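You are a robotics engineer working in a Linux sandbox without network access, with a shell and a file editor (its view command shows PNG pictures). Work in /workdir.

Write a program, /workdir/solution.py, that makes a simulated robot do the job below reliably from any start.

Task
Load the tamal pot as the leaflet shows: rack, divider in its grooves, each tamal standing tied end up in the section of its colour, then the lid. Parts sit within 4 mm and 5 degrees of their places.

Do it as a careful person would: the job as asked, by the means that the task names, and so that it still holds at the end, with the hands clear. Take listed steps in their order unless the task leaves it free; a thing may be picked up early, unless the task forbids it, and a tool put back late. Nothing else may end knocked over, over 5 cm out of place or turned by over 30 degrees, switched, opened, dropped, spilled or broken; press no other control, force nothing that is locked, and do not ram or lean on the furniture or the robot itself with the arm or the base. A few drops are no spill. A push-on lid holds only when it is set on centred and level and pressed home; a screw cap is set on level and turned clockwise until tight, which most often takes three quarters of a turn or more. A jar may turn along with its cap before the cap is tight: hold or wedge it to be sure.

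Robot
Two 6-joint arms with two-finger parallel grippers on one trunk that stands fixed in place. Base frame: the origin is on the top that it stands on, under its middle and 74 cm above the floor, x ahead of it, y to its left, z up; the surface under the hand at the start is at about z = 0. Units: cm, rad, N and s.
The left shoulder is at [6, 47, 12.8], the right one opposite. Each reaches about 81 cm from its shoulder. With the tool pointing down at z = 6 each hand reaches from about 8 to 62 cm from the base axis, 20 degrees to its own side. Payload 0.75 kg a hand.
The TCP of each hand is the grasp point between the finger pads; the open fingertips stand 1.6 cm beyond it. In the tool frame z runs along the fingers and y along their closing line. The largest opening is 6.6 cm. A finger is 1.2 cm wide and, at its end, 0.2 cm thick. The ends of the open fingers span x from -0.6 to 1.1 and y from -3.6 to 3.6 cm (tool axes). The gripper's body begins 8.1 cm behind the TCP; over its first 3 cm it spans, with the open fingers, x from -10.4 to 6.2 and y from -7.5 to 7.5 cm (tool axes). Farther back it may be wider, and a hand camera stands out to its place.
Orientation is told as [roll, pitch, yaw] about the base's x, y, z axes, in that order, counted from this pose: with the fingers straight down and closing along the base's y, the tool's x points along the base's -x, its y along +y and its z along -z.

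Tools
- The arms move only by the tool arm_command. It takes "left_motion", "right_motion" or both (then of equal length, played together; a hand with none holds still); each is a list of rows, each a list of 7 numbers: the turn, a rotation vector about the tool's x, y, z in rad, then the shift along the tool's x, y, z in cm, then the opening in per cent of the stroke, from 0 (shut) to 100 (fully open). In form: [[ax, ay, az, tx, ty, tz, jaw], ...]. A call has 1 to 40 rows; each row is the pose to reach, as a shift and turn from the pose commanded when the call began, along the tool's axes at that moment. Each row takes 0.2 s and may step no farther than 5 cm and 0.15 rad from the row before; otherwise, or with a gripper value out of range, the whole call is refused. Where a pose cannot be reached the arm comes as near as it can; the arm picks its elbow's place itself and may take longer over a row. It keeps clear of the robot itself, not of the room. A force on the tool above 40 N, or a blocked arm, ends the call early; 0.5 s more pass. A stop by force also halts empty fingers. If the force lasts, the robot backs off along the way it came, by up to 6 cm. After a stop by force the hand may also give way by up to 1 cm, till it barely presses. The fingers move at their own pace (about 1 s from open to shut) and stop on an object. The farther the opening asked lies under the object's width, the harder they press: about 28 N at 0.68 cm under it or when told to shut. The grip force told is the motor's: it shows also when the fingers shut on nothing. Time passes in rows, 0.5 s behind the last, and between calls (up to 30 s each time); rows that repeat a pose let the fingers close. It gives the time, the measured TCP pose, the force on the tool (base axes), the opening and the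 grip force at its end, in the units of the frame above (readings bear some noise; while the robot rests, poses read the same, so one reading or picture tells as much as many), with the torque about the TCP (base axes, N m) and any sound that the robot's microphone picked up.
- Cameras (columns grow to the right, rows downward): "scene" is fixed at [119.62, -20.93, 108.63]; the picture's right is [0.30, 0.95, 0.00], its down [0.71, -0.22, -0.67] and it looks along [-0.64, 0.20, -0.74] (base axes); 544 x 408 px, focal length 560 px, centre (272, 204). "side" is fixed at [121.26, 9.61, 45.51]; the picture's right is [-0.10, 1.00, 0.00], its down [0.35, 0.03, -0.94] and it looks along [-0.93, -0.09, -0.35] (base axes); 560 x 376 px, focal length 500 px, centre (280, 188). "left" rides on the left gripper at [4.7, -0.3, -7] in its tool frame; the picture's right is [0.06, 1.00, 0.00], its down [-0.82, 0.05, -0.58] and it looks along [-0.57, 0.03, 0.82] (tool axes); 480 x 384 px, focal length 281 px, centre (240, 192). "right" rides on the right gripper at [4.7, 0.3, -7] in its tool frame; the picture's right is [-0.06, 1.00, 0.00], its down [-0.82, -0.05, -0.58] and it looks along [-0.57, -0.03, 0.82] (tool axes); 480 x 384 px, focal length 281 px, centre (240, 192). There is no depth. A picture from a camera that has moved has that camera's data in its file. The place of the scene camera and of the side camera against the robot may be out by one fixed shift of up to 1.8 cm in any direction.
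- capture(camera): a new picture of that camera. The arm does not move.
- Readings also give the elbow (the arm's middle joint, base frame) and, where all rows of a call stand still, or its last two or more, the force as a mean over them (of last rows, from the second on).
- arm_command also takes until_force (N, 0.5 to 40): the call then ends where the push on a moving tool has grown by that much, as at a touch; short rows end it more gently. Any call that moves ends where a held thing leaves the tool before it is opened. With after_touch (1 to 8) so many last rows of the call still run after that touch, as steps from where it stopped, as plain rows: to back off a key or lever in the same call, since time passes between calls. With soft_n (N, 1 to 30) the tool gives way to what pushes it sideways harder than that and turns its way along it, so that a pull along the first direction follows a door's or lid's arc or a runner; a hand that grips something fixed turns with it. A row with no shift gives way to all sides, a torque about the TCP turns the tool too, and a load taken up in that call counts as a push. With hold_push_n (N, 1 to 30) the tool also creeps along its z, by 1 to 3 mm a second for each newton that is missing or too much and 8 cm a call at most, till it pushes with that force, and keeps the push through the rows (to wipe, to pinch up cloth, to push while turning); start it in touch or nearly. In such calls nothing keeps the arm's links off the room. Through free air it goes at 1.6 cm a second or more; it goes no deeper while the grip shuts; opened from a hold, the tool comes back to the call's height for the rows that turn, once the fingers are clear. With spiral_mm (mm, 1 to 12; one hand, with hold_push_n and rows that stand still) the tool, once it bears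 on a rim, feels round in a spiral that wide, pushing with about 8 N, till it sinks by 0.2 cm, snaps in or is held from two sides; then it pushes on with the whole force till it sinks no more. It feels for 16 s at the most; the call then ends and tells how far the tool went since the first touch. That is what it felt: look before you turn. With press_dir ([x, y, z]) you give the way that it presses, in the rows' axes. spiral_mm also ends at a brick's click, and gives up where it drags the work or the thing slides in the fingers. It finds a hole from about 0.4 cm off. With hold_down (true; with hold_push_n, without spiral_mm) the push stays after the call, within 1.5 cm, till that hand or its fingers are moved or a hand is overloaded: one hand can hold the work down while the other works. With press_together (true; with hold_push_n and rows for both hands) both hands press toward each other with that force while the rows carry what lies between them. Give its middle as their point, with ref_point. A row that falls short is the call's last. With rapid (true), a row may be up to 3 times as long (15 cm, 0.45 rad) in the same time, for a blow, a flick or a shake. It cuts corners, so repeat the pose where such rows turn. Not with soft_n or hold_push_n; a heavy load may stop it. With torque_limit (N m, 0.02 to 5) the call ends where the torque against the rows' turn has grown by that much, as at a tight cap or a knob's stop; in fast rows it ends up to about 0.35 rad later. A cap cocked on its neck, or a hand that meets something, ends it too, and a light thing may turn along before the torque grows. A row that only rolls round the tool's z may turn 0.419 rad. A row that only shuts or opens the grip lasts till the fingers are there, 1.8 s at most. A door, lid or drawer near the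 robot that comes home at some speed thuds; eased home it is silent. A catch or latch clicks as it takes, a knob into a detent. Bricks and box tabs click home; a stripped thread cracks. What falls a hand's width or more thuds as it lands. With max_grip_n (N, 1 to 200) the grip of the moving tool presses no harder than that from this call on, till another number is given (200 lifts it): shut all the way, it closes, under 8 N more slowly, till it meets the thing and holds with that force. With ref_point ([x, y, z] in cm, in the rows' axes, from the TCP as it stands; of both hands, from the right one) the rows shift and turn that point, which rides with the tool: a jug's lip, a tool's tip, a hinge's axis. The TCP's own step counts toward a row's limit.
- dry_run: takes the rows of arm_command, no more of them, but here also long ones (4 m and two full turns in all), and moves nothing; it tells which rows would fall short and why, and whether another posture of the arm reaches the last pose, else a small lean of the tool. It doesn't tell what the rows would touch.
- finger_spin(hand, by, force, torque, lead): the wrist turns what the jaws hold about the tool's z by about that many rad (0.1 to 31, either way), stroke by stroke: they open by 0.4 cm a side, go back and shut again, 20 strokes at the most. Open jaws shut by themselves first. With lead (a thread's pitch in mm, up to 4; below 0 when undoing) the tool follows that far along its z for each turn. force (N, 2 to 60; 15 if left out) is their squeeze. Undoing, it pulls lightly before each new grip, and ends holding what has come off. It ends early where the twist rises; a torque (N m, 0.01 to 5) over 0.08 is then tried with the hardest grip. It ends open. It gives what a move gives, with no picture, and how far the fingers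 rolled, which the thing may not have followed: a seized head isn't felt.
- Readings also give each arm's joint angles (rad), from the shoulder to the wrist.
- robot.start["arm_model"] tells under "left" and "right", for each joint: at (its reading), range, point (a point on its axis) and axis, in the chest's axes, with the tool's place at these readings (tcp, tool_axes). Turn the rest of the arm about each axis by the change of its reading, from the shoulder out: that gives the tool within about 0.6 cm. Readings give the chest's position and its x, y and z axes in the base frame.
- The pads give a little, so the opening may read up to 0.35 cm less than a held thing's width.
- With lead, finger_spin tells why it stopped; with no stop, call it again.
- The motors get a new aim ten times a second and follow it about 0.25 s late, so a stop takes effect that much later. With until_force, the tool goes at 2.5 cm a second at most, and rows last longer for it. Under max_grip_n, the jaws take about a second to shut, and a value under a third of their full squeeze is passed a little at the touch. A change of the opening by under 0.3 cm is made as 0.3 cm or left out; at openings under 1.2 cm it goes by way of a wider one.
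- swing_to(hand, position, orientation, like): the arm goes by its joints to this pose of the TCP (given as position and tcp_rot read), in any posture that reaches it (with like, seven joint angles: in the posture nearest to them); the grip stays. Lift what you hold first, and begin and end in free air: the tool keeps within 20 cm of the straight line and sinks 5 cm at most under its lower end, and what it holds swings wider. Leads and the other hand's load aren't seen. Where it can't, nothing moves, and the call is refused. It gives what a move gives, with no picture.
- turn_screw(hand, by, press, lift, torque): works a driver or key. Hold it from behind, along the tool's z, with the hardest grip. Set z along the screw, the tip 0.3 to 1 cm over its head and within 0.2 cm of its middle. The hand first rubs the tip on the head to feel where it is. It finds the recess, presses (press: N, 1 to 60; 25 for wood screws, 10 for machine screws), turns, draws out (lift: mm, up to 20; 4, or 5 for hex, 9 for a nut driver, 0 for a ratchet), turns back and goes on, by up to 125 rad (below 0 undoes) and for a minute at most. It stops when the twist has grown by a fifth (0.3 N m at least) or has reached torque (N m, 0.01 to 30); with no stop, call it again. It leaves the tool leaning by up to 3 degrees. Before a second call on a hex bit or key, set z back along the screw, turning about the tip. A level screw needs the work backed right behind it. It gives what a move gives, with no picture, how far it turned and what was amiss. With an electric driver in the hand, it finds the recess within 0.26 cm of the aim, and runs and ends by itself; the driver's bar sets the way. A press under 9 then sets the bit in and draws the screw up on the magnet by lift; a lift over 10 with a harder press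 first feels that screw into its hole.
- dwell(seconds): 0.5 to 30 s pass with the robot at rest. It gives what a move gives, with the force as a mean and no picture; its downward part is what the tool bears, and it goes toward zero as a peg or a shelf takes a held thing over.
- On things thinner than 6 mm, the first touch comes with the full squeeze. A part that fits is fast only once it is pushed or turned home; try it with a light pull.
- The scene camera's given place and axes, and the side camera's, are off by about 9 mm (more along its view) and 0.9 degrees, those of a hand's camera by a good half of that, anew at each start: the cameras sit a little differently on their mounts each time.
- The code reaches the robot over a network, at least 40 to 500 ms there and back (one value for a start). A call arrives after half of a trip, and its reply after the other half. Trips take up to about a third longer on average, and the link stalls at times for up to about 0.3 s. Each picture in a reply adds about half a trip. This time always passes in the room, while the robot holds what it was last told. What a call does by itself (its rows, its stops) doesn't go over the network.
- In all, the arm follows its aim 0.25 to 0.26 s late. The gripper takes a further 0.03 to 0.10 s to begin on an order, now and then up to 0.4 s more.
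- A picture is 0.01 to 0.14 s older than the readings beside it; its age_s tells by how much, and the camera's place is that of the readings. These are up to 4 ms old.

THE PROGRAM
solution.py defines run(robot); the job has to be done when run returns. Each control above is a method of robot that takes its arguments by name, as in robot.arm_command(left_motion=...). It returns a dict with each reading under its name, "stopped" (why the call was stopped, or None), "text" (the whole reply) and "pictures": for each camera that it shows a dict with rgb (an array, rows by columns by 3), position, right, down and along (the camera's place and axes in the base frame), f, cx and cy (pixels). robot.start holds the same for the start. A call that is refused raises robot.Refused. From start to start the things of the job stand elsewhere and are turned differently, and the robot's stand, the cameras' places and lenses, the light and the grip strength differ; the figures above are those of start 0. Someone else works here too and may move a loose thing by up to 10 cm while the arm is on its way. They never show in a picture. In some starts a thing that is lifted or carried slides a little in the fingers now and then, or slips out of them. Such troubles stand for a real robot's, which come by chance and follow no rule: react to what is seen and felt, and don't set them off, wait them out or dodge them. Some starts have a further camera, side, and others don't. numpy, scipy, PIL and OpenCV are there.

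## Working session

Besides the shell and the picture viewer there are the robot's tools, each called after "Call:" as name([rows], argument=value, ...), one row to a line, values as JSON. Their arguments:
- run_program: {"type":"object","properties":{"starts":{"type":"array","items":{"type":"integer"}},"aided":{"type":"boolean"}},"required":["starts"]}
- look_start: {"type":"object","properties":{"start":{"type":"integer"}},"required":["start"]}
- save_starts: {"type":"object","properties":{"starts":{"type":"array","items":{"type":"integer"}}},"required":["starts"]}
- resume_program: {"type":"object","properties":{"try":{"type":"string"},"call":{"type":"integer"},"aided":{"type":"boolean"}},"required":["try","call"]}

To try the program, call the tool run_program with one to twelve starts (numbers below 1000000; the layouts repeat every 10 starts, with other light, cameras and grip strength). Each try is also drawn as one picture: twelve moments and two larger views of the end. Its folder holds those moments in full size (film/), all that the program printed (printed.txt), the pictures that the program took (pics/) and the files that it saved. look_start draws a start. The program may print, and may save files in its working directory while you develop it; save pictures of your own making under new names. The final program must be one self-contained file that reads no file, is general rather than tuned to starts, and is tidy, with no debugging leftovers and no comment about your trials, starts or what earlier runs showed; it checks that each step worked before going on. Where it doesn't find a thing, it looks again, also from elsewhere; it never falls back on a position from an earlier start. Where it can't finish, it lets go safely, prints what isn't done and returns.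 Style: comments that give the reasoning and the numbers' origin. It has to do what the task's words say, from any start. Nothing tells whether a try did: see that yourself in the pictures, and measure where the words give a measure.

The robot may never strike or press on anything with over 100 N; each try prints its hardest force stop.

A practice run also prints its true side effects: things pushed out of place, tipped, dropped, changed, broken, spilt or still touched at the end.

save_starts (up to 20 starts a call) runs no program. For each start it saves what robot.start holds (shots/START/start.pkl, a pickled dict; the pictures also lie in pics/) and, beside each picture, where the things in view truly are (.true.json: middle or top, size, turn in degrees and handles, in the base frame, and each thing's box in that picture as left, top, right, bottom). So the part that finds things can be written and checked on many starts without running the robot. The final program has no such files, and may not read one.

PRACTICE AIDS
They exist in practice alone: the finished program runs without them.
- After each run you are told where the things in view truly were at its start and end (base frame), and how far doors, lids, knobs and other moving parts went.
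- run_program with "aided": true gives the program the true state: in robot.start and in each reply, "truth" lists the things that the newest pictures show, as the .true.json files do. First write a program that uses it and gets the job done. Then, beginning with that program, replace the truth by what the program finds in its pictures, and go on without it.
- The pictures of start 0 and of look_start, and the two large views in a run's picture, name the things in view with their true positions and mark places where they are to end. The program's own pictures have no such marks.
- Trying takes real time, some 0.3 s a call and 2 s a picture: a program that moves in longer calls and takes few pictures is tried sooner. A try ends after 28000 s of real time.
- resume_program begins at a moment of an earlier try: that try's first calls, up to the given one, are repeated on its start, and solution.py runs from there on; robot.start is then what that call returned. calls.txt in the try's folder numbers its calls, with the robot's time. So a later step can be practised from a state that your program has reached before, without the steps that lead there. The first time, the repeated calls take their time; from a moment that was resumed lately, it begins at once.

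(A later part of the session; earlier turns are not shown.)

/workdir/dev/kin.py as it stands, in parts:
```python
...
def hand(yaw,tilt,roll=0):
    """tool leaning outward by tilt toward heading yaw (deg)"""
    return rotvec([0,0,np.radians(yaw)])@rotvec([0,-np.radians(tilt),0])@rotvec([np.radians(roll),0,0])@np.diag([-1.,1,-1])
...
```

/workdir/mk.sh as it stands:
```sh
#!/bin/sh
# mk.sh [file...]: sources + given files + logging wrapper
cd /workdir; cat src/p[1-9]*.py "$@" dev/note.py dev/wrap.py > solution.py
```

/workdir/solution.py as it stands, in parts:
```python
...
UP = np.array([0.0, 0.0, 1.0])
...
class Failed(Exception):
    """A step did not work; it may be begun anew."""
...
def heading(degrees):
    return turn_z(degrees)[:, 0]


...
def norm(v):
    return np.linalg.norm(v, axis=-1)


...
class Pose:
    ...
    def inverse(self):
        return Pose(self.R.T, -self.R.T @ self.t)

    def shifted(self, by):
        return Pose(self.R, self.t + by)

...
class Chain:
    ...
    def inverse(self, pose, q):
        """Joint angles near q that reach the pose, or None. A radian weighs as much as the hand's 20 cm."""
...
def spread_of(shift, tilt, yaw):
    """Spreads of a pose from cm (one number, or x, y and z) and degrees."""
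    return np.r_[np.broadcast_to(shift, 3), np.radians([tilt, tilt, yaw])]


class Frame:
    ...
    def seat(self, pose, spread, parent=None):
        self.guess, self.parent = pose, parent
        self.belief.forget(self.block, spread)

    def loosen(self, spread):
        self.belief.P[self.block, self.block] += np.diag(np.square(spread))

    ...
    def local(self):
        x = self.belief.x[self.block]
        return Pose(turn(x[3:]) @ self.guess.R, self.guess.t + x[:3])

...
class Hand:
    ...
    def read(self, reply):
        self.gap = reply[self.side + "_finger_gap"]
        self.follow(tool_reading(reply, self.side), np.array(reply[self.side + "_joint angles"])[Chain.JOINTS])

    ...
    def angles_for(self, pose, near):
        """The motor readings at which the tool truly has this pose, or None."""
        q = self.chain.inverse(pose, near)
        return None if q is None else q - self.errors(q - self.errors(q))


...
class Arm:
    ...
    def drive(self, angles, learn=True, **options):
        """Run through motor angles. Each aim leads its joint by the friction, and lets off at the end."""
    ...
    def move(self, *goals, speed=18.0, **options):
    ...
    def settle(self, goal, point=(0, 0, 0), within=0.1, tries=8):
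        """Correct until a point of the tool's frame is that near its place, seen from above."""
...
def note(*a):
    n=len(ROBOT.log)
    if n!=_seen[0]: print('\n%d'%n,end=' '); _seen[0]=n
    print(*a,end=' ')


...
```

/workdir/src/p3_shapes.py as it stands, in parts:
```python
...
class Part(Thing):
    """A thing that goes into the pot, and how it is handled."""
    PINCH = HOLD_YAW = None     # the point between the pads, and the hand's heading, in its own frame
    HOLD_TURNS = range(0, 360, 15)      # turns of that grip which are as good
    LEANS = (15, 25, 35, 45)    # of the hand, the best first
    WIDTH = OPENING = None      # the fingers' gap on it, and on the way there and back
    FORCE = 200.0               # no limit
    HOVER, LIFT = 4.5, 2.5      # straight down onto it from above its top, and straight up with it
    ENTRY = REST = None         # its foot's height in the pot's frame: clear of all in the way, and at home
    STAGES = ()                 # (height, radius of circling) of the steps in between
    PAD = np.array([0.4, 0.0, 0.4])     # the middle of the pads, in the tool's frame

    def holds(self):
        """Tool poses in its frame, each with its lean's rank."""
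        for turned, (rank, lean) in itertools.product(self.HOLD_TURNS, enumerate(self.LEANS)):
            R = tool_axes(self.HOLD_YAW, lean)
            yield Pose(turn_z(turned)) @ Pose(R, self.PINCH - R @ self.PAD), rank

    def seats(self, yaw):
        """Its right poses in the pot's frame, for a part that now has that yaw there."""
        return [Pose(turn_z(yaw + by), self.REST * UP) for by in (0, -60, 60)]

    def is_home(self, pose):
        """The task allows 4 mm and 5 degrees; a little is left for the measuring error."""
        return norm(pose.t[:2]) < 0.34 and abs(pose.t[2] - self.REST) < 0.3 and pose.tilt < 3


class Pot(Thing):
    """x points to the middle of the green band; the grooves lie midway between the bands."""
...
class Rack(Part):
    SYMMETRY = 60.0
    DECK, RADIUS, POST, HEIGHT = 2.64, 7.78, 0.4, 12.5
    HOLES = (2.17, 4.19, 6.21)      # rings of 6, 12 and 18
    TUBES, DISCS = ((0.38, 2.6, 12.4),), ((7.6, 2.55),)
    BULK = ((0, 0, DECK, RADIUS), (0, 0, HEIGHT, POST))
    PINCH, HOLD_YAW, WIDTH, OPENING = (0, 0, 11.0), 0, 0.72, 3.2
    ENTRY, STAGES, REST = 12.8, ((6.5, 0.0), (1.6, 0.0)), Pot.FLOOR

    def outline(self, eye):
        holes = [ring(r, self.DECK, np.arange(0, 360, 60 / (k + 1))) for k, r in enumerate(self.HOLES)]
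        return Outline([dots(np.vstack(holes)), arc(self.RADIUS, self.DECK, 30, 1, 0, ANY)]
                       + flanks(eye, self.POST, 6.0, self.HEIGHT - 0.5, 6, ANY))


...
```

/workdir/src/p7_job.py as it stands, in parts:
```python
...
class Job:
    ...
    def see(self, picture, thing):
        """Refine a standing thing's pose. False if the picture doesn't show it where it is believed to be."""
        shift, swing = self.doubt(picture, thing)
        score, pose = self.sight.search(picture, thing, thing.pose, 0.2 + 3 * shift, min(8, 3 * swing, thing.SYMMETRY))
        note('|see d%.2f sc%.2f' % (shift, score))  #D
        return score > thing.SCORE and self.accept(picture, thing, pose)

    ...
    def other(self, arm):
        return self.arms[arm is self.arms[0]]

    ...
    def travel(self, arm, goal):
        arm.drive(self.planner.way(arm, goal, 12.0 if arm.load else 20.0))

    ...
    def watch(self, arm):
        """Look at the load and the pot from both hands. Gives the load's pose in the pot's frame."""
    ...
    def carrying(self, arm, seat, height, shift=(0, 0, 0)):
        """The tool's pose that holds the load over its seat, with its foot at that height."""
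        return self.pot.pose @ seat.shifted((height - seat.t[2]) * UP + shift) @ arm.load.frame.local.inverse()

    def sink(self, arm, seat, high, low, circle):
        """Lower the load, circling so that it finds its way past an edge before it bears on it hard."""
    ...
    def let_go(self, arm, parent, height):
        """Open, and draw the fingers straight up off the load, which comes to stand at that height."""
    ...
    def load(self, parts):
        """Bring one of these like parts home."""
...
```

```bash
cd /workdir && cat src/p5_arm.py src/p6_plan.py
```

```text
# ---------------------------------------------------------------- the arms

def eased(count):
    """Steps from just above 0 to 1 that start and stop gently."""
    return (1 - np.cos(np.pi * np.arange(1, count + 1) / count)) / 2


class Arm:
    """Leads a hand to true poses, making up for its joints' friction and droop."""
    FRICTION = np.array([4.8, 10.0, 7.0, 2.5, 3.0, 4.0]) / 1000    # rad by which a moving joint trails its aim
    DROOP = np.array([0, 0.33, 0.3, 0.2, 0.2, 0]) / 1000           # rad per cm of lever
    STROKE, ROW = 6.6, 0.2
    # Balls (x, y, z, radius) in the tool's frame that cover a finger, with y from its gripping face,
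    # and the rest of the hand: rail, camera, bracket and motors.
    FINGER = np.array([(0.45, 0.2, 1.0, 0.6), (0.3, 0.7, -0.6, 1.1), (0.3, 1.6, -3.2, 2.0), (0, 2.4, -6.0, 2.8)])
    PALM = np.array([(0, -5.5, -9.8, 2.3), (0, 0, -10.0, 3.0), (0, 5.5, -9.8, 2.3), (4.6, 0, -8.3, 1.8),
                     (-7.6, 0, -10.3, 3.0), (-4.0, 0, -12.0, 3.0), (0, 0, -14.5, 3.6)])

    def __init__(self, robot, belief, side):
        self.robot, self.side = robot, side
        self.hand = Hand(belief, robot.start, side)
        self.chain, self.fingers = self.hand.chain, Fingers(self.hand)
        self.opening, self.bias = self.hand.gap, np.zeros(6)
        self.aim = self.reply = self.load = None

    @property
    def pose(self):
        return self.hand.pose

    def balls(self, q, gap):
        """Balls that cover the whole arm at these motor angles."""
        tool, joints, _ = self.chain.forward(q + self.hand.errors(q))
        finger = self.FINGER + [0, gap / 2, 0, 0]
        hand = np.vstack([finger, finger * [1, -1, 1, 1], self.PALM])
        links = np.vstack([np.linspace(joints[1], joints[2], 8), np.linspace(joints[2], joints[4], 8)[1:]])
        return np.vstack([np.c_[tool(hand[:, :3]), hand[:, 3]], np.c_[links, np.full(len(links), 3.4)]])

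    def slack(self, pose):
        """How far the arm is from full stretch."""
        return self.chain.length - norm(pose(self.chain.wrist) - self.chain.shoulder)

    def reach(self, pose):
        """Motor angles for a pose, with the elbow up and the wrist bent down; or None."""
        if self.slack(pose) < 0.5:
            return None
        waist = -bearing(pose(self.chain.wrist) - self.chain.shoulder)
        roll = np.clip(wrap(waist + bearing(pose.R[:, 1]) - 90), -165, 165)
        return self.hand.angles_for(pose, np.radians([waist, 0, 80, 0, 85, roll]))

    def start(self):
        """Rows count from the commanded pose, which no reading tells; a short swing upward sets it."""
        self.aim = self.chain.forward(self.hand.q)[0].shifted(1.5 * UP)
        self.reply = self.robot.swing_to(
            hand=self.side, position=self.aim.t.tolist(), like=self.robot.start[self.side + "_joint angles"],
            orientation=Rotation.from_matrix(self.aim.R @ FINGERS_DOWN).as_euler("xyz").tolist())
        self.hand.read(self.reply)

    def play(self, aims, openings=None, **options):
        """Send joint aims as rows; with none, only the fingers move."""
        poses = [self.chain.forward(q)[0] for q in aims] if aims is not None else [self.aim] * len(openings)
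        openings = [self.opening] * len(poses) if openings is None else openings
        for first in range(0, len(poses), 40):
            steps = [self.aim.inverse() @ pose for pose in poses[first:first + 40]]
            rows = [np.r_[turn_vector(step.R), step.t, min(100.0, 100 * opening / self.STROKE)].tolist()
                    for step, opening in zip(steps, openings[first:])]
            self.reply = self.robot.arm_command(**{self.side + "_motion": rows}, **options)
            self.hand.read(self.reply)
            if self.reply["stopped"]:
                self.aim = tool_reading(self.reply, self.side)
                raise Failed(f"the {self.side} arm was {self.reply['stopped'].split(';')[0]}")
            self.aim = poses[first + len(steps) - 1]

    def route(self, start, q, goal, speed=18.0):
        """Motor angles, a row apart, along a straight line on which the hand turns about the upright; or None."""
        swing = wrap(bearing(goal.R[:, 1]) - bearing(start.R[:, 1]))
        for yaw in (swing, swing - 360 * np.sign(swing)) if abs(swing) > 20 else (swing,):
            end = Pose(turn_z(-yaw) @ goal.R, goal.t)
            # A row may turn 0.15 rad; easing in and out makes the fastest row 1.6 times the mean.
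            turning = np.hypot(np.radians(yaw), norm(turn_vector(start.R.T @ end.R)))
            count = int(np.ceil(1.6 * max(norm(goal.t - start.t) / (speed * self.ROW), turning / 0.115, 0.1)))
            angles = [q]
            for part in eased(count):
                pose = start.toward(end, part)
                next_q = self.hand.angles_for(Pose(turn_z(yaw * part) @ pose.R, pose.t), angles[-1])
                if next_q is None or np.abs(next_q - angles[-1]).max() > 0.45:
                    break
                angles.append(next_q)
            else:
                return np.array(angles[1:])
        return None

    def swing(self, q, goal):
        """Motor angles, a row apart, that take each joint straight to its goal; or None."""
        end = self.reach(goal)
        if end is None:
            return None
        count = int(np.ceil(np.abs(end - q) @ [1.6, 1.6, 1.2, 1, 1, 1] / 0.085)) + 1
        return q + (end - q) * eased(count)[:, None]

    def drive(self, angles, learn=True, **options):
        """Run through motor angles. Each aim leads its joint by the friction, and lets off at the end."""
        before = q = self.hand.q
        lead, aims = np.zeros(6), []
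        for target in angles:
            lead = np.clip(lead + 6 * (target - q), -self.FRICTION, self.FRICTION)
            rest = target + self.bias - self.DROOP * self.hand.levers(target)
            aims.append(rest + lead)
            q = target
        self.play(aims + [aims[-1]] * 2 + [rest], **options)
        if learn:
            # A joint that was pushed shows where its friction band lies; the arm's tremor allows only half a step.
            pushed = np.abs(lead) > 0.6 * self.FRICTION
            self.bias += np.clip(q - self.hand.q, -0.02, 0.02) * np.where(pushed, 0.5, 0.2)

    def move(self, *goals, speed=18.0, **options):
        start, q, legs = self.pose, self.hand.q, []
        for goal in goals:
            legs.append(self.route(start, q, goal, speed))
            if legs[-1] is None:
                raise Failed(f"the {self.side} arm can't reach {goal.t.round(1)}")
            start, q = goal, legs[-1][-1]
        self.drive(np.vstack(legs), **options)

    def settle(self, goal, point=(0, 0, 0), within=0.1, tries=8):
        """Correct until a point of the tool's frame is that near its place, seen from above."""
        for _ in range(tries):
            miss = goal(point) - self.pose(point)
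            askew = np.degrees(norm(turn_vector(goal.R @ self.pose.R.T)))
            if norm(miss[:2]) < within and abs(miss[2]) < 2.5 * within and askew < 0.5:
                return True
            self.move(goal, speed=5.0)
        return False

    def grip(self, opening, force=200.0):
        self.opening = opening
        self.play(None, [opening] * 3, max_grip_n=force)
        return self.hand.gap

    def look(self):
        data = self.robot.capture(camera=self.side)["pictures"][self.side]
        self.hand.follow(camera_reading(data) @ self.hand.mount.inverse(), self.hand.q)
        return Picture(data, self.hand.camera, self.fingers)


# ---------------------------------------------------------------- where the arms may go

class Planner:
    """Chooses grips, viewpoints and ways by how much room they leave."""
    TRUNK = np.array([(0, 0, 9, 6.0), (-1, 0, 35, 3.5), (-5, 0, 99, 3.5)])    # upright cylinders, like a thing's BULK

    def __init__(self, things, arms):
        self.things, self.arms = things, arms

    def surroundings(self, arm, ignore=None, other_arm=True):
        """The cylinders (x, y, top, radius) and balls (x, y, z, radius) that an arm must avoid."""
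        carried = [each.load for each in self.arms]
        cylinders = [self.TRUNK]
        for thing in self.things:
            if thing is not ignore and thing not in carried:
                bulk = np.array(thing.BULK)
                cylinders.append(np.c_[thing.pose(bulk[:, :3]), bulk[:, 3]])
        other = self.arms[arm is self.arms[0]]
        return np.vstack(cylinders), other.balls(other.hand.q, other.hand.gap) if other_arm else np.zeros((0, 4))

    @staticmethod
    def room(arm, q, gap, surroundings, load=None):
        """The free distance round each ball of the arm and each disc under its load."""
        cylinders, others = surroundings
        balls = arm.balls(q, gap)
        parts = np.c_[balls, np.zeros(len(balls))]
        if load:
            bulk = np.array(load.BULK)
            pose = arm.chain.forward(q + arm.hand.errors(q))[0] @ load.frame.local
            parts = np.vstack([parts, np.c_[pose(bulk[:, :3] * [1, 1, 0]), np.zeros(len(bulk)), bulk[:, 3]]])
        beside = norm(parts[:, None, :2] - cylinders[:, :2]) - cylinders[:, 3] - parts[:, 4:]
        above = parts[:, 2:3] - cylinders[:, 2]
        free = np.minimum(np.maximum(beside, above), 0) + np.hypot(np.maximum(beside, 0), np.maximum(above, 0))
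        # The other arm's true place is less sure than a thing's, and the robot itself wants a berth there.
        between = norm(parts[:, None, :3] - others[:, :3]) - others[:, 3] - parts[:, 4:] - 2.0
        return np.c_[free, between, parts[:, 2] - BOARD].min(axis=1) - parts[:, 3]

    def risk(self, arm, pose, gap, surroundings):
        """Grows as a pose comes near things, full stretch or a joint's end; infinite if it can't be taken."""
        q = arm.reach(pose)
        if q is None:
            return np.inf
        room = self.room(arm, q, gap, surroundings)
        ends = np.minimum(q - arm.chain.low, arm.chain.high - q)
        if room.min() < 0 or ends.min() < 0.02:
            return np.inf
        return np.exp(-room).sum() + 3 * np.exp(-arm.slack(pose)) + 3 * np.exp(-ends / 0.07).sum()

    def stance(self, part, pot):
        """The best way to carry a part: (risk, arm, the tool's pose on the part, the part's in the pot)."""
        best = (np.inf, None, None, None)
        start, vessel = part.pose, pot.pose
        yaw = (vessel.inverse() @ start).yaw
        for arm in self.arms:
            around = self.surroundings(arm, part, other_arm=False)
            for hold, rank in part.holds():
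                pick = start @ hold
                fetching = 0.1 * rank + self.risk(arm, pick, part.OPENING, around)
                if fetching < best[0]:
                    fetching += self.risk(arm, pick.shifted(max(part.HOVER, part.LIFT) * UP), part.OPENING, around)
                for seat in part.seats(yaw):
                    risk = fetching + abs(wrap(seat.yaw - yaw)) / 90 * isinstance(part, (Rack, Lid))
                    for rise in (part.ENTRY - part.REST, 0):
                        if risk < best[0]:
                            risk += self.risk(arm, (vessel @ seat @ hold).shifted(rise * UP), part.OPENING, around)
                    if risk < best[0]:
                        best = (risk, arm, hold, seat)
        return best

    def viewpoint(self, arm, target, distance, lean=0, aside=0, keep_off=None):
        """A pose from which the hand's camera sees the target just above the fingertips, or None.

        The hand leans about that much, and heads that far aside of straight away from its shoulder.
        It keeps off the given balls instead of the other arm's present ones.
        """
        cylinders, others = self.surroundings(arm)
        around = cylinders, others if keep_off is None else keep_off
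        best, mount = (np.inf, None), arm.hand.mount
        for turned, leaning, farther in itertools.product(range(-75, 76, 15), range(-10, 51, 10), (0, 4, 8, -4)):
            cost = abs(turned - aside) / 45 + abs(leaning - lean) / 25 + abs(farther) / 8
            if cost < best[0]:
                R = tool_axes(bearing(target - arm.chain.shoulder) + turned, leaning)
                pose = Pose(R, target - R @ (mount.t + (distance + farther) * mount.R @ unit(np.array([0, -0.15, 1]))))
                # Looking needs no close quarters, and the arm may not be calibrated yet.
                grown = [a + [0, 0, 1.5 * (a is cylinders), 1.5] for a in around]
                cost += self.risk(arm, pose, arm.STROKE, grown)
                if cost < best[0]:
                    best = (cost, pose)
        return best[1]

    def way(self, arm, goal, speed):
        """Motor angles for the shortest way to a pose that leaves 2 cm, or else the roomiest one."""
        start, around, gap = arm.pose, self.surroundings(arm), max(arm.hand.gap, arm.opening)
        best = (-np.inf, None)
        for rise, pull, bend in [(None, 0, 0)] + list(itertools.product((0, 4, 9, 15), (0, 7, 14, -7), (0, 1))):
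            stops = [goal]
            if rise is not None:
                # Up, across and down; a hand near full stretch has to draw in as it rises.
                top = max(start.t[2], goal.t[2]) + rise
                stops = [self.raised(arm, end, top, pull) for end in (start, goal)] + stops
            if any(stop is None for stop in stops) or (bend and arm.load):
                continue
            here, legs = start, [arm.hand.q[None]]
            for i, stop in enumerate(stops):
                leg = arm.swing(legs[-1][-1], stop) if bend and i == 1 else arm.route(here, legs[-1][-1], stop, speed)
                if leg is None:
                    break
                here = stop
                legs.append(leg)
            else:
                angles = np.vstack(legs)
                room = np.array([self.room(arm, q, gap, around, arm.load) for q in angles])
                # No part needs more room on the way than it has at an end.
                spare = (room - np.minimum(2.0, np.minimum(room[0], room[-1]) - 0.3)).min()
                if spare >= 0:
                    return angles[1:]
                if room.min() > min(0.5, room[0].min()) - 0.2 and spare > best[0]:
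                    best = (spare, angles[1:])
        if best[1] is None:
            raise Failed(f"the {arm.side} arm finds no free way")
        return best[1]

    @staticmethod
    def raised(arm, pose, top, pull):
        """That pose at another height, drawn toward the shoulder by pull at least and as far as its reach demands."""
        inward = unit((arm.chain.shoulder - pose.t) * [1, 1, 0])
        for more in range(0, 21, 2):
            stop = pose.shifted((top - pose.t[2]) * UP + (pull + more) * inward)
            if arm.slack(stop) > min(1.5, arm.slack(pose)) - 0.01:
                return stop
        return None
```

```bash
cd /workdir && cat src/p7_job.py; cat dev/note.py dev/wrap.py dev/replay.py
```

```text
# ---------------------------------------------------------------- the job

class Job:
    WORK_AREA = (np.array([30.0, 0.0, 0.0]), 55.0)      # middle and radius of all that either arm reaches

    def __init__(self, robot):
        self.robot, self.belief, self.things = robot, Belief(), []
        self.arms = [Arm(robot, self.belief, side) for side in ("left", "right")]
        self.sight, self.planner = Sight(self.belief, self.things, self.arms), Planner(self.things, self.arms)
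        self.cameras = {name: Frame(self.belief, camera_reading(data), spread_of(1.5, 0.8, 0.8))
                        for name, data in robot.start["pictures"].items() if name in ("scene", "side")}
        self.pot, self.leaflet = Pot("pot"), Leaflet("leaflet")
        self.rack, self.divider, self.lid = Rack("rack"), Divider("divider"), Lid("lid")
        self.tamales = [Tamal(colour) for colour in COLOURS for _ in range(3)]
        self.done, self.calibrated = [], []

    # ------------------------------------------------------------ seeing

    def fixed_picture(self, name):
        return Picture(self.robot.capture(camera=name)["pictures"][name], self.cameras[name])

    def put(self, thing, pose, spread, parent=None):
        """Believe that a thing has this pose in the room; from now on it moves with the parent."""
        local = parent.pose.inverse() @ pose if parent else pose
        if thing.frame is None:
            thing.frame = Frame(self.belief, local, spread, parent)
        thing.frame.seat(local, spread, parent)
        if thing not in self.things:
            self.things.append(thing)

    def doubt(self, picture, thing):
        """How far (cm) and by what turn (degrees) a thing may lie from where the picture should show it."""
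        pose, twists = thing.frame.locate()
        twists = twists - picture.camera.locate()[1]
        shifts = twists[3:] + np.cross(twists[:3].T, pose.t + 6 * UP).T
        P = self.belief.P
        return np.sqrt(np.linalg.eigvalsh(shifts @ P @ shifts.T)[-1]), np.degrees(np.sqrt(twists[2] @ P @ twists[2]))

    def accept(self, picture, thing, pose):
        """Fit a thing near a pose; the belief keeps the result only if it is a good and plausible match."""
        before = self.belief.x.copy(), self.belief.P.copy()
        share, surprise = self.sight.fit(picture, thing, pose)
        note(thing.name, 'sh%.2f su%.1f' % (share, surprise), '' if share > thing.SHARE and surprise < 7 else 'REJ')  #D
        if share > thing.SHARE and surprise < 7:
            return True
        self.belief.x, self.belief.P = before
        return False

    def see(self, picture, thing):
        """Refine a standing thing's pose. False if the picture doesn't show it where it is believed to be."""
        shift, swing = self.doubt(picture, thing)
        score, pose = self.sight.search(picture, thing, thing.pose, 0.2 + 3 * shift, min(8, 3 * swing, thing.SYMMETRY))
        note('|see d%.2f sc%.2f' % (shift, score))  #D
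        return score > thing.SCORE and self.accept(picture, thing, pose)

    def discover(self, picture, thing, centre, reach):
        """Look for a standing thing anywhere within reach of a place."""
        yaw = thing.pose.yaw if thing.frame else 0.0
        for score, pose in self.sight.scan(picture, thing, centre, reach, yaw):
            note('|disc', thing.name, 'sc%.2f' % score, pose.t[:2])  #D
            if score < thing.SCORE + 0.1:
                break
            before = (thing.pose, thing.frame.parent) if thing in self.things else None
            self.put(thing, pose, spread_of([4, 4, 0.03], 0.1, 10 if thing.SYMMETRY else 0.1))
            if self.accept(picture, thing, pose):
                return True
            if before:
                self.put(thing, before[0], spread_of([0.5, 0.5, 0.03], 0.1, 2), before[1])
            else:
                self.things.remove(thing)
        return False

    def see_load(self, arm, pictures):
        """Find how the load lies in the fingers, in which it may have slid and swung about the closing line."""
        part, tool = arm.load, arm.pose
        steps = np.arange(-1.2, 1.21, 0.1)
        shifts = np.array([(x, 0, z) for x in steps for z in steps]) @ tool.R.T
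        pad = tool(part.PAD)
        poses = [Pose(t=pad) @ Pose(turn(tool.R[:, 1] * angle)) @ Pose(t=-pad) @ part.pose
                 for angle in np.radians(np.arange(-14, 14.1, 1.0))]
        table = np.array([sum(self.sight.scores(picture, part, pose, shifts, 1) for picture in pictures) for pose in poses])
        # Of matches that are nearly as good, the one that has moved least.
        moved = norm(shifts) + 0.15 * np.abs(np.arange(-14, 14.1, 1.0))[:, None]
        i, j = np.unravel_index((table * (1 - 0.08 * moved)).argmax(), table.shape)
        note('|load sc%.2f ang%d' % (table[i, j] / len(pictures), i - 14), tool.R.T @ shifts[j])  #D
        if table[i, j] / len(pictures) < part.SCORE:
            return False
        slide, swing = 0.06 + moved[i, j] / 2, np.radians(0.6 + 3 * moved[i, j])
        part.frame.loosen([slide, 0.02, slide, 0.003, swing, 0.003])
        guess, seen = tool.inverse() @ poses[i].shifted(shifts[j]), False
        for picture in pictures:
            seen |= self.accept(picture, part, part.pose if seen else arm.pose @ guess)
        return seen

    def calibrate(self, arm, picture):
        """Find the camera's seat from where it shows the fingers."""
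        steps = np.arange(-1.2, 1.21, 0.1)
        shifts = np.array(list(itertools.product(steps, repeat=3)))
        scores = self.sight.scores(picture, arm.fingers, arm.pose, shifts, 1)
        if self.accept(picture, arm.fingers, arm.pose.shifted(shifts[scores > 0.97 * scores.max()].mean(axis=0))):
            self.calibrated.append(arm)

    def view(self, arm, target, distance=26.0, lean=0, aside=0, keep_off=None):
        """Bring a hand's camera to bear on a point, and take a picture."""
        pose = self.planner.viewpoint(arm, target, distance, lean, aside, keep_off)
        if pose is None:
            raise Failed(f"the {arm.side} camera can't be brought to bear")
        arm.opening = arm.STROKE
        self.travel(arm, pose)
        picture = arm.look()
        if arm not in self.calibrated:
            self.calibrate(arm, picture)
        return picture

    def nearest_arm(self, place):
        return min(self.arms, key=lambda arm: norm(place - arm.chain.shoulder))

    def other(self, arm):
        return self.arms[arm is self.arms[0]]

    def leads(self, thing):
        """Places to look for a thing: where it was, where the fixed cameras show its like, then all over."""
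        if thing in self.things:
            yield thing.pose.t
        for name in self.cameras:
            for _, pose in self.sight.scan(self.fixed_picture(name), thing, *self.WORK_AREA)[:2]:
                yield pose.t
        for x, y in itertools.product((20, 42), (-28, 0, 28)):
            yield np.array([x, y, BOARD])

    def find(self, thing):
        """Make sure of a standing thing's pose with a hand's camera."""
        for place in self.leads(thing):
            arm = self.nearest_arm(place)
            for aside in (0, 40):
                try:
                    picture = self.view(arm, place + 4 * UP, aside=aside)
                except Failed:
                    continue
                if (thing in self.things and self.see(picture, thing)) or self.discover(picture, thing, place, 15):
                    return picture
        raise Failed(f"the {thing.name} is nowhere to be seen")

    # ------------------------------------------------------------ getting to know the place

    def survey(self):
        """Find all things roughly from afar, then calibrate each arm on the pot and count the tamales."""
        pictures = [Picture(self.robot.start["pictures"][name], camera) for name, camera in self.cameras.items()]
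        for thing in (self.pot, self.rack, self.divider, self.lid, self.leaflet):
            any(self.discover(picture, thing, *self.WORK_AREA) for picture in pictures)
        for arm in self.arms:
            arm.start()
        self.find(self.pot)
        for arm in sorted(self.arms, key=lambda arm: norm(self.pot.pose.t - arm.pose.t)):
            for distance, lean, aside in ((24, 0, 0), (30, 20, 35), (32, 30, -10)):
                self.see(self.view(arm, self.pot.pose.t + 9 * UP, distance, lean, aside), self.pot)
        if len(self.calibrated) < 2:
            raise Failed("a hand's camera doesn't show its fingers")
        self.count_tamales()

    def count_tamales(self):
        missing = list(self.tamales)
        while missing:
            first = max(missing, key=lambda tamal: tamal.colour == "red")     # red is the surest from afar
            self.find(first)
            for aside in (-25, 25):
                known = [tamal for tamal in self.tamales if tamal in self.things]
                centre = np.mean([tamal.pose.t for tamal in known], axis=0)
                picture = self.view(self.nearest_arm(centre), centre + 5 * UP, aside=aside)
                for tamal in self.tamales:
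                    if not (tamal in known and self.see(picture, tamal)):
                        self.discover(picture, tamal, centre, 15)
            missing = [tamal for tamal in self.tamales if tamal not in self.things]
        # The tray's rows give the tamales' turn more exactly than their nearly round outlines, which
        # only tell the wider side from the narrower.
        steps = np.array([a.pose.t - b.pose.t for a, b in itertools.combinations(self.tamales, 2)])
        steps = steps[norm(steps) < 1.25 * np.sort(norm(steps))[5]]
        row = np.degrees(np.angle(np.sum((steps[:, 0] + 1j * steps[:, 1]) ** 4))) / 4
        yaw = max((row, row + 90), key=lambda yaw: sum(
            self.sight.search(picture, tamal, Pose(turn_z(yaw), tamal.pose.t), 0.2)[0] for tamal in self.tamales))
        note('|yaw', yaw)  #D
        for tamal in self.tamales:
            self.put(tamal, Pose(turn_z(yaw), tamal.pose.t), spread_of([0.4, 0.4, 0.03], 0.3, 1.5))
        for tamal in self.tamales:
            self.see(picture, tamal)

    # ------------------------------------------------------------ handling

    def travel(self, arm, goal):
        arm.drive(self.planner.way(arm, goal, 12.0 if arm.load else 20.0))

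    def post_watcher(self, arm, part, hold, seat):
        """A load hides the pot from its own hand's camera, so the other hand watches from the side."""
        poses = [(self.pot.pose @ seat @ hold).shifted(rise * UP) for rise in (0, part.ENTRY - part.REST)]
        poses += [(part.pose @ hold).shifted(rise * UP) for rise in (0, part.LIFT)]
        angles = [q for q in map(arm.reach, poses) if q is not None] + [arm.hand.q]
        keep_off = np.vstack([arm.balls(q, part.OPENING) for q in angles] + [(*self.pot.pose([0, 0, 19]), 9)])
        watcher = self.other(arm)
        self.see(self.view(watcher, self.pot.pose.t + 12 * UP, 30, 30, 0, keep_off), self.pot)

    def pick(self, arm, part, hold):
        """Close on a part and lift it. It is looked at again at each step, since it may have been moved."""
        arm.opening = part.OPENING
        self.travel(arm, (part.pose @ hold).shifted(part.HOVER * UP))
        for speed in (6.0, None):
            if not self.see(arm.look(), part):
                raise Failed(f"the {part.name} is no longer where it was")
            if speed:
                arm.settle((part.pose @ hold).shifted(part.HOVER * UP), part.PAD, 0.25)
                arm.move(part.pose @ hold, speed=speed)
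        arm.settle(part.pose @ hold, part.PAD, 0.13, 5)
        gap = arm.grip(0.0, part.FORCE)
        note('|gap', gap)  #D
        if abs(gap - part.WIDTH) > 0.1 + 0.12 * part.WIDTH:
            raise Failed(f"the fingers didn't close on the {part.name}")
        self.put(part, part.pose, spread_of(0.15, 1.5, 1.5), arm.hand)
        arm.load = part
        arm.move(arm.pose.shifted(part.LIFT * UP), speed=7.0)
        part.in_tray = False

    def watch(self, arm):
        """Look at the load and the pot from both hands. Gives the load's pose in the pot's frame."""
        pictures = [self.other(arm).look(), arm.look()]
        self.pot.frame.loosen(spread_of([0.03, 0.03, 0], 0, 0.2))
        for picture in pictures:
            self.see(picture, self.pot)
        if not self.see_load(arm, pictures):
            raise Failed(f"the {arm.load.name} isn't seen in the fingers")
        pose = self.pot.pose.inverse() @ arm.load.pose
        note('|at', pose.t, 'tilt', np.degrees(pose.R[:2, 2]), 'yaw %.1f' % pose.yaw, arm.reply[arm.side + '_force'])  #D
        return pose

    def carrying(self, arm, seat, height, shift=(0, 0, 0)):
        """The tool's pose that holds the load over its seat, with its foot at that height."""
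        return self.pot.pose @ seat.shifted((height - seat.t[2]) * UP + shift) @ arm.load.frame.local.inverse()

    def sink(self, arm, seat, high, low, circle):
        """Lower the load, circling so that it finds its way past an edge before it bears on it hard."""
        if not circle:
            arm.move(self.carrying(arm, seat, low), speed=5.0, learn=False)
            return
        count, angles = int((high - low) / 0.05), [arm.hand.q]
        for k in range(1, count + 1):
            shift = circle * min(1, k / 3, (count - k) / 3) * heading(55 * k)
            angles.append(arm.hand.angles_for(self.carrying(arm, seat, high + (low - high) * k / count, shift), angles[-1]))
            if angles[-1] is None:
                raise Failed(f"the {arm.side} arm can't reach into the pot")
        arm.drive(angles[1:], learn=False)

    def insert(self, arm, seat):
        """Lower the load to its seat in stages; where it catches, draw back, level it and begin again."""
        part = arm.load
        self.travel(arm, self.carrying(arm, seat, part.ENTRY))
        for _ in range(5):
            self.watch(arm)
            arm.settle(self.carrying(arm, seat, part.ENTRY), part.frame.local.t, 0.09)
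            high = part.ENTRY
            for low, circle in part.STAGES:
                self.sink(arm, seat, high, low, circle)
                pose, high = self.watch(arm), low
                if pose.t[2] > low + 0.5 or pose.tilt > 3:
                    break
            else:
                arm.settle(self.carrying(arm, seat, high), part.frame.local.t, 0.12, 3)
                for _ in range(3):
                    arm.move(self.carrying(arm, seat, part.REST), speed=3.0, learn=False)
                    if (self.pot.pose.inverse() @ part.pose).t[2] < part.REST + 0.15:
                        break
                pose = self.watch(arm)
                if pose.t[2] < part.REST + 0.4 and pose.tilt < 4:
                    return
            note('|CAUGHT')  #D
            arm.move(arm.pose.shifted((part.ENTRY - pose.t[2]) * UP), speed=4.0)
        raise Failed(f"the {part.name} doesn't go in")

    def let_go(self, arm, parent, height):
        """Open, and draw the fingers straight up off the load, which comes to stand at that height."""
        part, arm.load = arm.load, None
        pose = parent.pose.inverse() @ part.pose if parent else part.pose
        pose = Pose(turn_z(pose.yaw), (*pose.t[:2], height))
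        self.put(part, parent.pose @ pose if parent else pose, spread_of([0.2, 0.2, 0.1], 1, 2), parent)
        arm.grip(part.OPENING)
        arm.move(arm.pose.shifted(part.HOVER * UP), speed=6.0)

    def is_home(self, arm, part):
        seen = [self.see(picture, part) for picture in (self.other(arm).look(), arm.look())]
        pose = self.pot.pose.inverse() @ part.pose
        note('|home', pose.t, 'tilt', np.degrees(pose.R[:2, 2]), 'yaw %.1f' % pose.yaw)  #D
        return any(seen) and part.is_home(pose)

    def load(self, parts):
        """Bring one of these like parts home."""
        for part in parts:
            if not isinstance(part, Tamal):
                self.find(part)
        plans = {part: self.planner.stance(part, self.pot) for part in parts}
        part = min(plans, key=lambda part: plans[part][0])
        risk, arm, hold, seat = plans[part]
        if arm is None:
            raise Failed(f"no arm reaches the {part.name}")
        note('\n== %s risk %.1f %s yaw %.0f lean %.0f seat %.0f' % (part.name, risk, arm.side, bearing((part.pose @ hold).R[:, 1]) - 90, 180 - hold.tilt, seat.yaw), part.pose.t)  #D
        self.post_watcher(arm, part, hold, seat)
        self.pick(arm, part, hold)
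        self.insert(arm, seat)
        self.let_go(arm, self.pot.frame, part.REST)
        if not self.is_home(arm, part):
            raise Failed(f"the {part.name} doesn't sit right")
        self.done.append(part)

    def work(self):
        self.survey()
        self.load([self.rack])
        self.load([self.divider])
        for colour in COLOURS:
            batch = [tamal for tamal in self.tamales if tamal.colour == colour]
            shoulder = self.nearest_arm(batch[0].pose.t).chain.shoulder
            # From far to near, the hand never has to pass low over the row's earlier ones.
            for slot in sorted(Tamal.SLOTS, key=lambda slot: -norm(self.pot.pose(batch[0].section((*slot, 0))) - shoulder)):
                waiting = [tamal for tamal in batch if tamal not in self.done]
                for tamal in waiting:
                    tamal.slot = slot
                self.load(waiting)
        self.load([self.lid])


def run(robot):
    job = Job(robot)
    job.work()

np.set_printoptions(precision=2,suppress=True,linewidth=200)
_seen=[-1]
def note(*a):
    n=len(ROBOT.log)
    if n!=_seen[0]: print('\n%d'%n,end=' '); _seen[0]=n
    print(*a,end=' ')


# ---- development wrapper: logs every call so that it can be replayed offline
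import pickle as _pk, time as _tm, traceback as _tb
class _Logged:
    def __init__(s,robot): s._r=robot; s.start=robot.start; s.Refused=robot.Refused; s.log=[]
    def __getattr__(s,name):
        f=getattr(s._r,name)
        def call(**kw):
            try: r=f(**kw)
            except s.Refused as e:
                s.log.append((name,kw,'REFUSED '+str(e))); print('REFUSED',len(s.log),name,str(e)[:300]); raise
            s.log.append((name,kw,r))
            if r.get('stopped'): print('  STOP',len(s.log),r['stopped'])
            return r
        return call
_run=run
def run(robot):
    global ROBOT
    ROBOT=L=_Logged(robot); t=_tm.process_time()
    try: _run(L)
    except Exception: _tb.print_exc(file=__import__('sys').stdout)
    finally:
        print('calls',len(L.log),'cpu %.0f'%(_tm.process_time()-t))
        _pk.dump(dict(start=dict(robot.start),log=[(n,k,r if isinstance(r,str) else dict(r)) for n,k,r in L.log]),open('log.pkl','wb'))
"""replay.py RUN [solution file] [call numbers to draw...]: runs a program against a logged try"""
import sys,pickle,glob,os,numpy as np,cv2
sys.path.insert(0,'/workdir'); from mont import mont
run=glob.glob(f'/workdir/runs/{sys.argv[1]}*')[0]; args=sys.argv[2:]
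src=args.pop(0) if args and args[0].endswith('.py') else run+'/solution.py'
scale=float(os.environ.get('SC',1.3)); cols=int(os.environ.get('COLS',3))
want=[int(a) for a in args]
D=pickle.load(open(run+'/log.pkl','rb'))
class End(BaseException): pass
class Refused(Exception): pass
G={}; code=open(src).read().split('# ---- development wrapper')[0]; exec(compile(code,src,'exec'),G)
COL=[(0,255,255),(0,0,255),(255,255,0),(0,255,0),(255,0,255),(255,128,0),(255,255,255),(0,128,255),(0,0,255),(0,0,255)]
last={}; ims=[]; labs=[]
oi=G['Picture'].__init__
def pi(s,*a,**k): oi(s,*a,**k); last['pic']=s; last['n']=len(M.log)
G['Picture'].__init__=pi
si=G['Sight'].__init__
def s2(s,*a,**k): si(s,*a,**k); last['S']=s
G['Sight'].__init__=s2
def draw():
    if last.get('pic') is None or last['n'] not in want: return
    pic,S=last['pic'],last['S']; last['pic']=None
    im=cv2.resize((pic.rgb[...,::-1]**0.85*255).astype(np.uint8),None,fx=scale,fy=scale,interpolation=cv2.INTER_CUBIC)
    if not os.environ.get('RAW'):
      for t in S.things+([pic.fingers] if pic.fingers else []):
        pose=t.pose; o=S.visible(pic,t,pose)
        if not len(o.points): continue
        at,n,d=S.drawn(pic,o,pose); cl=pic.clear(at)|(t is pic.fingers)
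        for a,b,k,c,z in zip(at,n,o.kind,cl,d):
            if z<1 or not np.all(np.abs(a)<2000) or not c: continue
            p=(a+.5)*scale-.5; dot=k>=G['LINE']
            cv2.line(im,tuple(np.int32(p*16)),tuple(np.int32((p+(0 if dot else 3)*b)*16)),COL[k],2 if dot else 1,cv2.LINE_AA,4)
    ims.append(im); labs.append(str(last['n']))
class Mock:
    Refused=Refused
    def __init__(s): s.start=D['start']; s.log=[]
    def __getattr__(s,name):
        def call(**kw):
            draw()
            if len(s.log)>=len(D['log']) or (want and len(s.log)>=max(want)): raise End
            if os.environ.get('LOOSE'):
                while len(s.log)<len(D['log']) and D['log'][len(s.log)][0]!=name: s.log.append(D['log'][len(s.log)])
            n,k,r=D['log'][len(s.log)]
            if n!=name or k.get('camera')!=kw.get('camera'): print('DIVERGED at',len(s.log)+1,n,name); raise End
            s.log.append((n,k,r))
            if isinstance(r,str): raise Refused(r)
            return r
        return call
M=G['ROBOT']=Mock()
try: G['run'](M)
except End: pass
except Exception:
    import traceback; traceback.print_exc()
draw()
if ims: mont(ims,'/workdir/tmp/m.png',min(cols,len(ims)),1,labs)
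```

```bash
cd /workdir && cat runs/014_start5/printed.txt | cut -c1-330; ls runs/014_start5
```

```text
0 |disc pot sc0.73 [25.37 -0.58] pot sh0.90 su0.9  |disc rack sc0.78 [ 41.75 -17.86] rack sh0.96 su0.9  |disc divider sc0.71 [49.7   1.35] divider sh0.92 su0.4  |disc lid sc0.75 [ 62.35 -16.48] lid sh0.95 su0.2  |disc leaflet sc0.67 [ 26.51 -21.13] leaflet sh0.79 su1.4  
4 fingers sh0.85 su4.3  |see d2.38 sc0.62 pot sh0.87 su1.3  
6 |see d0.17 sc0.73 pot sh0.97 su1.8  
8 |see d0.51 sc0.77 pot sh0.96 su0.9  
10 |see d0.27 sc0.77 pot sh0.97 su0.5  
12 fingers sh0.89 su3.0  |see d2.23 sc0.71 pot sh0.92 su1.6  
14 |see d0.47 sc0.74 pot sh0.90 su0.9  
16 |see d0.51 sc0.76 pot sh0.86 su0.8  
19 |disc red tamal sc0.62 [18.28 14.95] red tamal sh0.76 su0.3  
21 |disc green tamal sc0.41 [23.29 19.94] green tamal sh0.72 su0.6  |disc green tamal sc0.36 [13.81 18.84] green tamal sh0.58 su1.1  |disc green tamal sc0.32 [ 4.29 18.28] green tamal sh0.51 su0.6  |see d0.23 sc0.58 red tamal sh0.69 su1.2  |disc red tamal sc0.62 [13.28  9.89] red tamal sh0.70 su0.7  |disc red tamal sc0.24 [12.23
23 |see d0.30 sc0.32 green tamal sh0.64 su0.7  |see d0.15 sc0.26 green tamal sh0.20 su1.3 REJ |disc green tamal sc0.38 [14.22 18.96] green tamal sh0.57 su0.9  |see d0.15 sc0.29 green tamal sh0.00 su0.0 REJ |disc green tamal sc0.36 [ 4.71 18.22] green tamal sh0.58 su0.4  |see d0.14 sc0.57 red tamal sh0.78 su0.8  |see d0.14 sc0.56
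25 |see d0.36 sc0.76 rack sh0.96 su1.2  
== rack risk 0.2 right yaw 60 lean 15 seat 150 [ 43.47 -17.81   1.2 ] 
27 |see d0.40 sc0.76 pot sh0.84 su1.3  
29 |see d0.21 sc0.66 rack sh0.93 su0.9  
31 |see d0.11 sc0.66 rack sh0.92 su0.6  
35 |gap 0.7 
39 |see d0.07 sc0.56 pot sh0.78 su0.8  |see d0.28 sc0.00 |load sc0.63 ang0 [ 0.1 -0.   0.5] rack sh0.81 su2.0  rack sh0.88 su1.1  |at [ 0.15  0.1  11.98] tilt [-0.18 -0.5 ] yaw 148.6 [-2.4, -2.6, -3.8] 
49 |see d0.06 sc0.74 pot sh0.83 su0.9  |see d0.19 sc0.52 pot sh0.92 su0.4  |load sc0.65 ang0 [0.1 0.  0. ] rack sh0.79 su0.5  rack sh0.88 su0.7  |at [-0.2  -0.1   6.52] tilt [0.16 0.27] yaw 150.3 [1.9, 1.4, -0.4] 
52 |see d0.05 sc0.73 pot sh0.88 su0.6  |see d0.12 sc0.29 |load sc0.66 ang0 [-0.1 -0.  -0. ] rack sh0.91 su0.8  rack sh0.90 su0.9  |at [-0.02 -0.11  1.95] tilt [0.1  0.12] yaw 150.2 [-0.7, -0.4, -0.9] 
57 |see d0.05 sc0.73 pot sh0.85 su0.6  |see d0.10 sc0.24 |load sc0.63 ang0 [-0.1 -0.  -0. ] rack sh0.91 su0.5  rack sh0.88 su0.5  |at [-0.01 -0.28  0.52] tilt [0.21 0.38] yaw 150.2 [0.1, -1.2, -1.6] 
61 |see d0.23 sc0.67 rack sh0.84 su0.5  |see d0.16 sc0.65 rack sh0.87 su0.6  |home [-0.03 -0.29  0.36] tilt [0.23 0.09] yaw 150.2 
63 |see d0.35 sc0.75 divider sh0.91 su1.3  
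== divider risk 1.9 left yaw -75 lean 25 seat 60 [51.3   1.54  1.2 ] 
65 |see d0.32 sc0.76 pot sh0.95 su0.6  
67 |see d0.23 sc0.66 divider sh0.90 su1.8  
69 |see d0.12 sc0.63 divider sh0.86 su1.4  
71 |gap 0.13 
75 |see d0.07 sc0.67 pot sh0.92 su0.5  |see d0.26 sc0.65 pot sh0.92 su1.0  |load sc0.57 ang0 [ 0.1 -0.   0. ] divider sh0.86 su0.8  divider sh0.75 su1.8  |at [-0.14  0.1  13.94] tilt [-0.3  -0.36] yaw 59.9 [-1.3, 0.7, -1.8] 
79 |see d0.05 sc0.63 pot sh0.87 su0.2  |see d0.10 sc0.65 pot sh0.92 su0.5  |load sc0.59 ang1 [-0.2  0.  -0. ] divider sh0.86 su0.6  divider sh0.88 su1.6  |at [-0.03  0.25 12.89] tilt [-0.25 -0.85] yaw 60.2 [-0.5, 1.1, 2.7] |CAUGHT 
82 |see d0.04 sc0.65 pot sh0.90 su0.3  |see d0.07 sc0.66 pot sh0.92 su0.5  |load sc0.57 ang0 [0. 0. 0.] divider sh0.84 su0.7  divider sh0.82 su0.9  |at [-0.02  0.24 14.05] tilt [-0.42 -1.13] yaw 60.1 [-1.8, 2.5, -2.5] 
88 |see d0.04 sc0.64 pot sh0.85 su0.4  |see d0.12 sc0.65 pot sh0.94 su0.5  |load sc0.55 ang0 [-0.1  0.  -0. ] divider sh0.83 su1.9  divider sh0.82 su1.8  |at [ 0.14  0.42 12.87] tilt [-0.95 -0.56] yaw 60.2 [-0.8, 1.8, 3.9] |CAUGHT 
91 |see d0.04 sc0.65 pot sh0.90 su0.5  |see d0.08 sc0.66 pot sh0.93 su0.6  |load sc0.57 ang0 [0. 0. 0.] divider sh0.89 su1.3  divider sh0.88 su1.3  |at [ 0.17  0.69 13.79] tilt [-1.05 -0.76] yaw 60.1 [-1.7, 2.5, -2.4] 
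99 |see d0.04 sc0.64 pot sh0.87 su0.4  |see d0.12 sc0.66 pot sh0.92 su0.4  |load sc0.58 ang0 [0. 0. 0.] divider sh0.85 su0.7  divider sh0.90 su1.0  |at [ 0.03  0.2  12.88] tilt [-0.35 -0.95] yaw 60.1 [1.4, -0.4, 1.5] |CAUGHT 
102 |see d0.04 sc0.64 pot sh0.90 su0.3  |see d0.08 sc0.66 pot sh0.94 su0.4  |load sc0.59 ang0 [0. 0. 0.] divider sh0.86 su1.1  divider sh0.90 su0.8  |at [ 0.04  0.24 14.18] tilt [-0.43 -1.29] yaw 60.2 [-1.1, 1.3, -1.9] 
111 |see d0.04 sc0.62 pot sh0.86 su0.5  |see d0.12 sc0.65 pot sh0.91 su0.5  |load sc0.56 ang0 [0. 0. 0.] divider sh0.83 su1.5  divider sh0.82 su1.2  |at [-0.05  0.33 12.89] tilt [-0.55 -1.  ] yaw 60.4 [-2.7, 3.4, -0.7] |CAUGHT 
114 |see d0.04 sc0.64 pot sh0.87 su0.3  |see d0.08 sc0.65 pot sh0.91 su0.4  |load sc0.57 ang0 [0. 0. 0.] divider sh0.85 su0.9  divider sh0.85 su1.2  |at [-0.07  0.32 13.8 ] tilt [-0.36 -0.84] yaw 60.2 [-2.8, 2.2, -2.8] 
118 |see d0.04 sc0.64 pot sh0.88 su0.3  |see d0.10 sc0.65 pot sh0.90 su0.4  |load sc0.57 ang0 [0. 0. 0.] divider sh0.87 su1.4  divider sh0.82 su1.4  |at [-0.    0.42 12.88] tilt [-0.84 -0.83] yaw 60.2 [-0.9, 1.8, 3.5] |CAUGHT Traceback (most recent call last):
  File "solution.py", line 1533, in run
    try: _run(L)
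         ~~~~^^^
  File "solution.py", line 1505, in run
    job.work()
    ~~~~~~~~^^
  File "solution.py", line 1490, in work
    self.load([self.divider])
    ~~~~~~~~~^^^^^^^^^^^^^^^^
  File "solution.py", line 1481, in load
    self.insert(arm, seat)
    ~~~~~~~~~~~^^^^^^^^^^^
  File "solution.py", line 1451, in insert
    raise Failed(f"the {part.name} doesn't go in")
<run_path>.Failed: the divider doesn't go in
calls 119 cpu 60
calls.txt
film
film.png
log.pkl
pics
printed.txt
solution.py
```

View /workdir/start0/pics/000_scene.png

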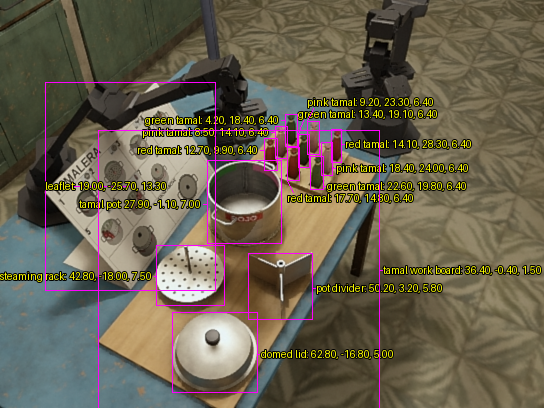

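```bash
cd /workdir && python - <<'EOF'
import re
p='src/p7_job.py'; s=open(p).read()
a=s.index('    def sink('); b=s.index('    def let_go(')
s=s[:a]+'''    def sink(self, arm, seat, high, low, circle, shifts):
        """Lower the load, circling so that it finds its way past an edge before it bears on it hard.

        In the first third of the way it goes over from one sideways shift to the other.
        """
        if not circle:
            arm.move(self.carrying(arm, seat, low), speed=5.0, learn=False)
            return
        count, angles = int((high - low) / 0.05), [arm.hand.q]
        for k in range(1, count + 1):
            shift = shifts[1] + (shifts[0] - shifts[1]) * max(0, 1 - 3 * k / count)
            shift = shift + circle * min(1, k / 3, (count - k) / 3) * heading(55 * k)
            angles.append(arm.hand.angles_for(self.carrying(arm, seat, high + (low - high) * k / count, shift), angles[-1]))
            if angles[-1] is None:
                raise Failed(f"the {arm.side} arm can't reach into the pot")
        arm.drive(angles[1:], learn=False)

    def land(self, arm, seat, high):
        """Set the load down from just above its seat. True if it has come to rest there."""
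        part = arm.load
        arm.settle(self.carrying(arm, seat, high), part.frame.local.t, 0.12, 3)
        for _ in range(2):
            for _ in range(5):
                arm.move(self.carrying(arm, seat, part.REST), speed=3.0, learn=False)
                miss = self.in_pot(part).t - seat.t
                note('|land', miss)  #D
                if miss[2] < 0.15 and norm(miss[:2]) < part.PLAY:
                    break
            pose = self.watch(arm)
            if pose.t[2] > part.REST + 0.4 or pose.tilt > 4:
                return False
            if norm((pose.t - seat.t)[:2]) < part.PLAY + 0.04:
                break
        return True

    def insert(self, arm, seat):
        """Lower the load to its seat in stages; where it catches, draw back, level it and begin again."""
        part = arm.load
        self.travel(arm, self.carrying(arm, seat, part.ENTRY))
        for attempt in range(8):
            self.watch(arm)
            # The hub first has to meet the post, wherever that stands; it then takes the rack along to the middle.
            shift = self.in_pot(self.rack)(Rack.HEIGHT * UP) * [1, 1, 0] * (part is self.divider)
            note('|shift', shift)  #D
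            arm.settle(self.carrying(arm, seat, part.ENTRY, shift), part.frame.local.t, 0.09)
            high, shifts = part.ENTRY, (shift, shift)
            for low, circle in part.STAGES:
                self.sink(arm, seat, high, low, circle * (1 + attempt / 8), shifts)
                pose, high, shifts = self.watch(arm), low, (shifts[1], 0 * shift)
                if pose.t[2] > low + 0.5 or pose.tilt > 3:
                    break
            else:
                if self.land(arm, seat, high):
                    return
            note('|CAUGHT')  #D
            arm.move(arm.pose.shifted((part.ENTRY - self.in_pot(part).t[2]) * UP), speed=4.0)
        raise Failed(f"the {part.name} doesn't go in")

'''+s[b:]
s=s.replace('''        for picture in pictures:
            self.see(picture, self.pot)
        if not self.see_load''','''        for picture in pictures:
            self.see(picture, self.pot)
        if arm.load is self.divider:
            self.rack.frame.loosen(spread_of([0.08, 0.08, 0], 0.2, 0.5))
            for picture in pictures:
                self.see(picture, self.rack)
        if not self.see_load''')
s=s.replace("pose = self.pot.pose.inverse() @ arm.load.pose","pose = self.in_pot(arm.load)").replace("        pose = self.pot.pose.inverse() @ part.pose\n        note('|home'","        pose = self.in_pot(part)\n        note('|home'")
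s=s.replace('''    def nearest_arm(self''','''    def in_pot(self, part):
        return self.pot.pose.inverse() @ part.pose

    def nearest_arm(self''')
open(p,'w').write(s)
p='src/p3_shapes.py'; s=open(p).read()
s=s.replace('''    PAD = np.array([0.4''','''    PLAY = 0.25                 # how near to its seat it is brought before the fingers open
    PAD = np.array([0.4''')
s=s.replace("ENTRY, STAGES, REST = 12.8, ((6.5, 0.0), (1.6, 0.0)), Pot.FLOOR","ENTRY, STAGES, REST, PLAY = 12.8, ((6.5, 0.0), (1.4, 0.0)), Pot.FLOOR, 0.12")
open(p,'w').write(s)
EOF
./mk.sh && python -c "import ast;ast.parse(open('solution.py').read())"
```

```text
(no output)
```

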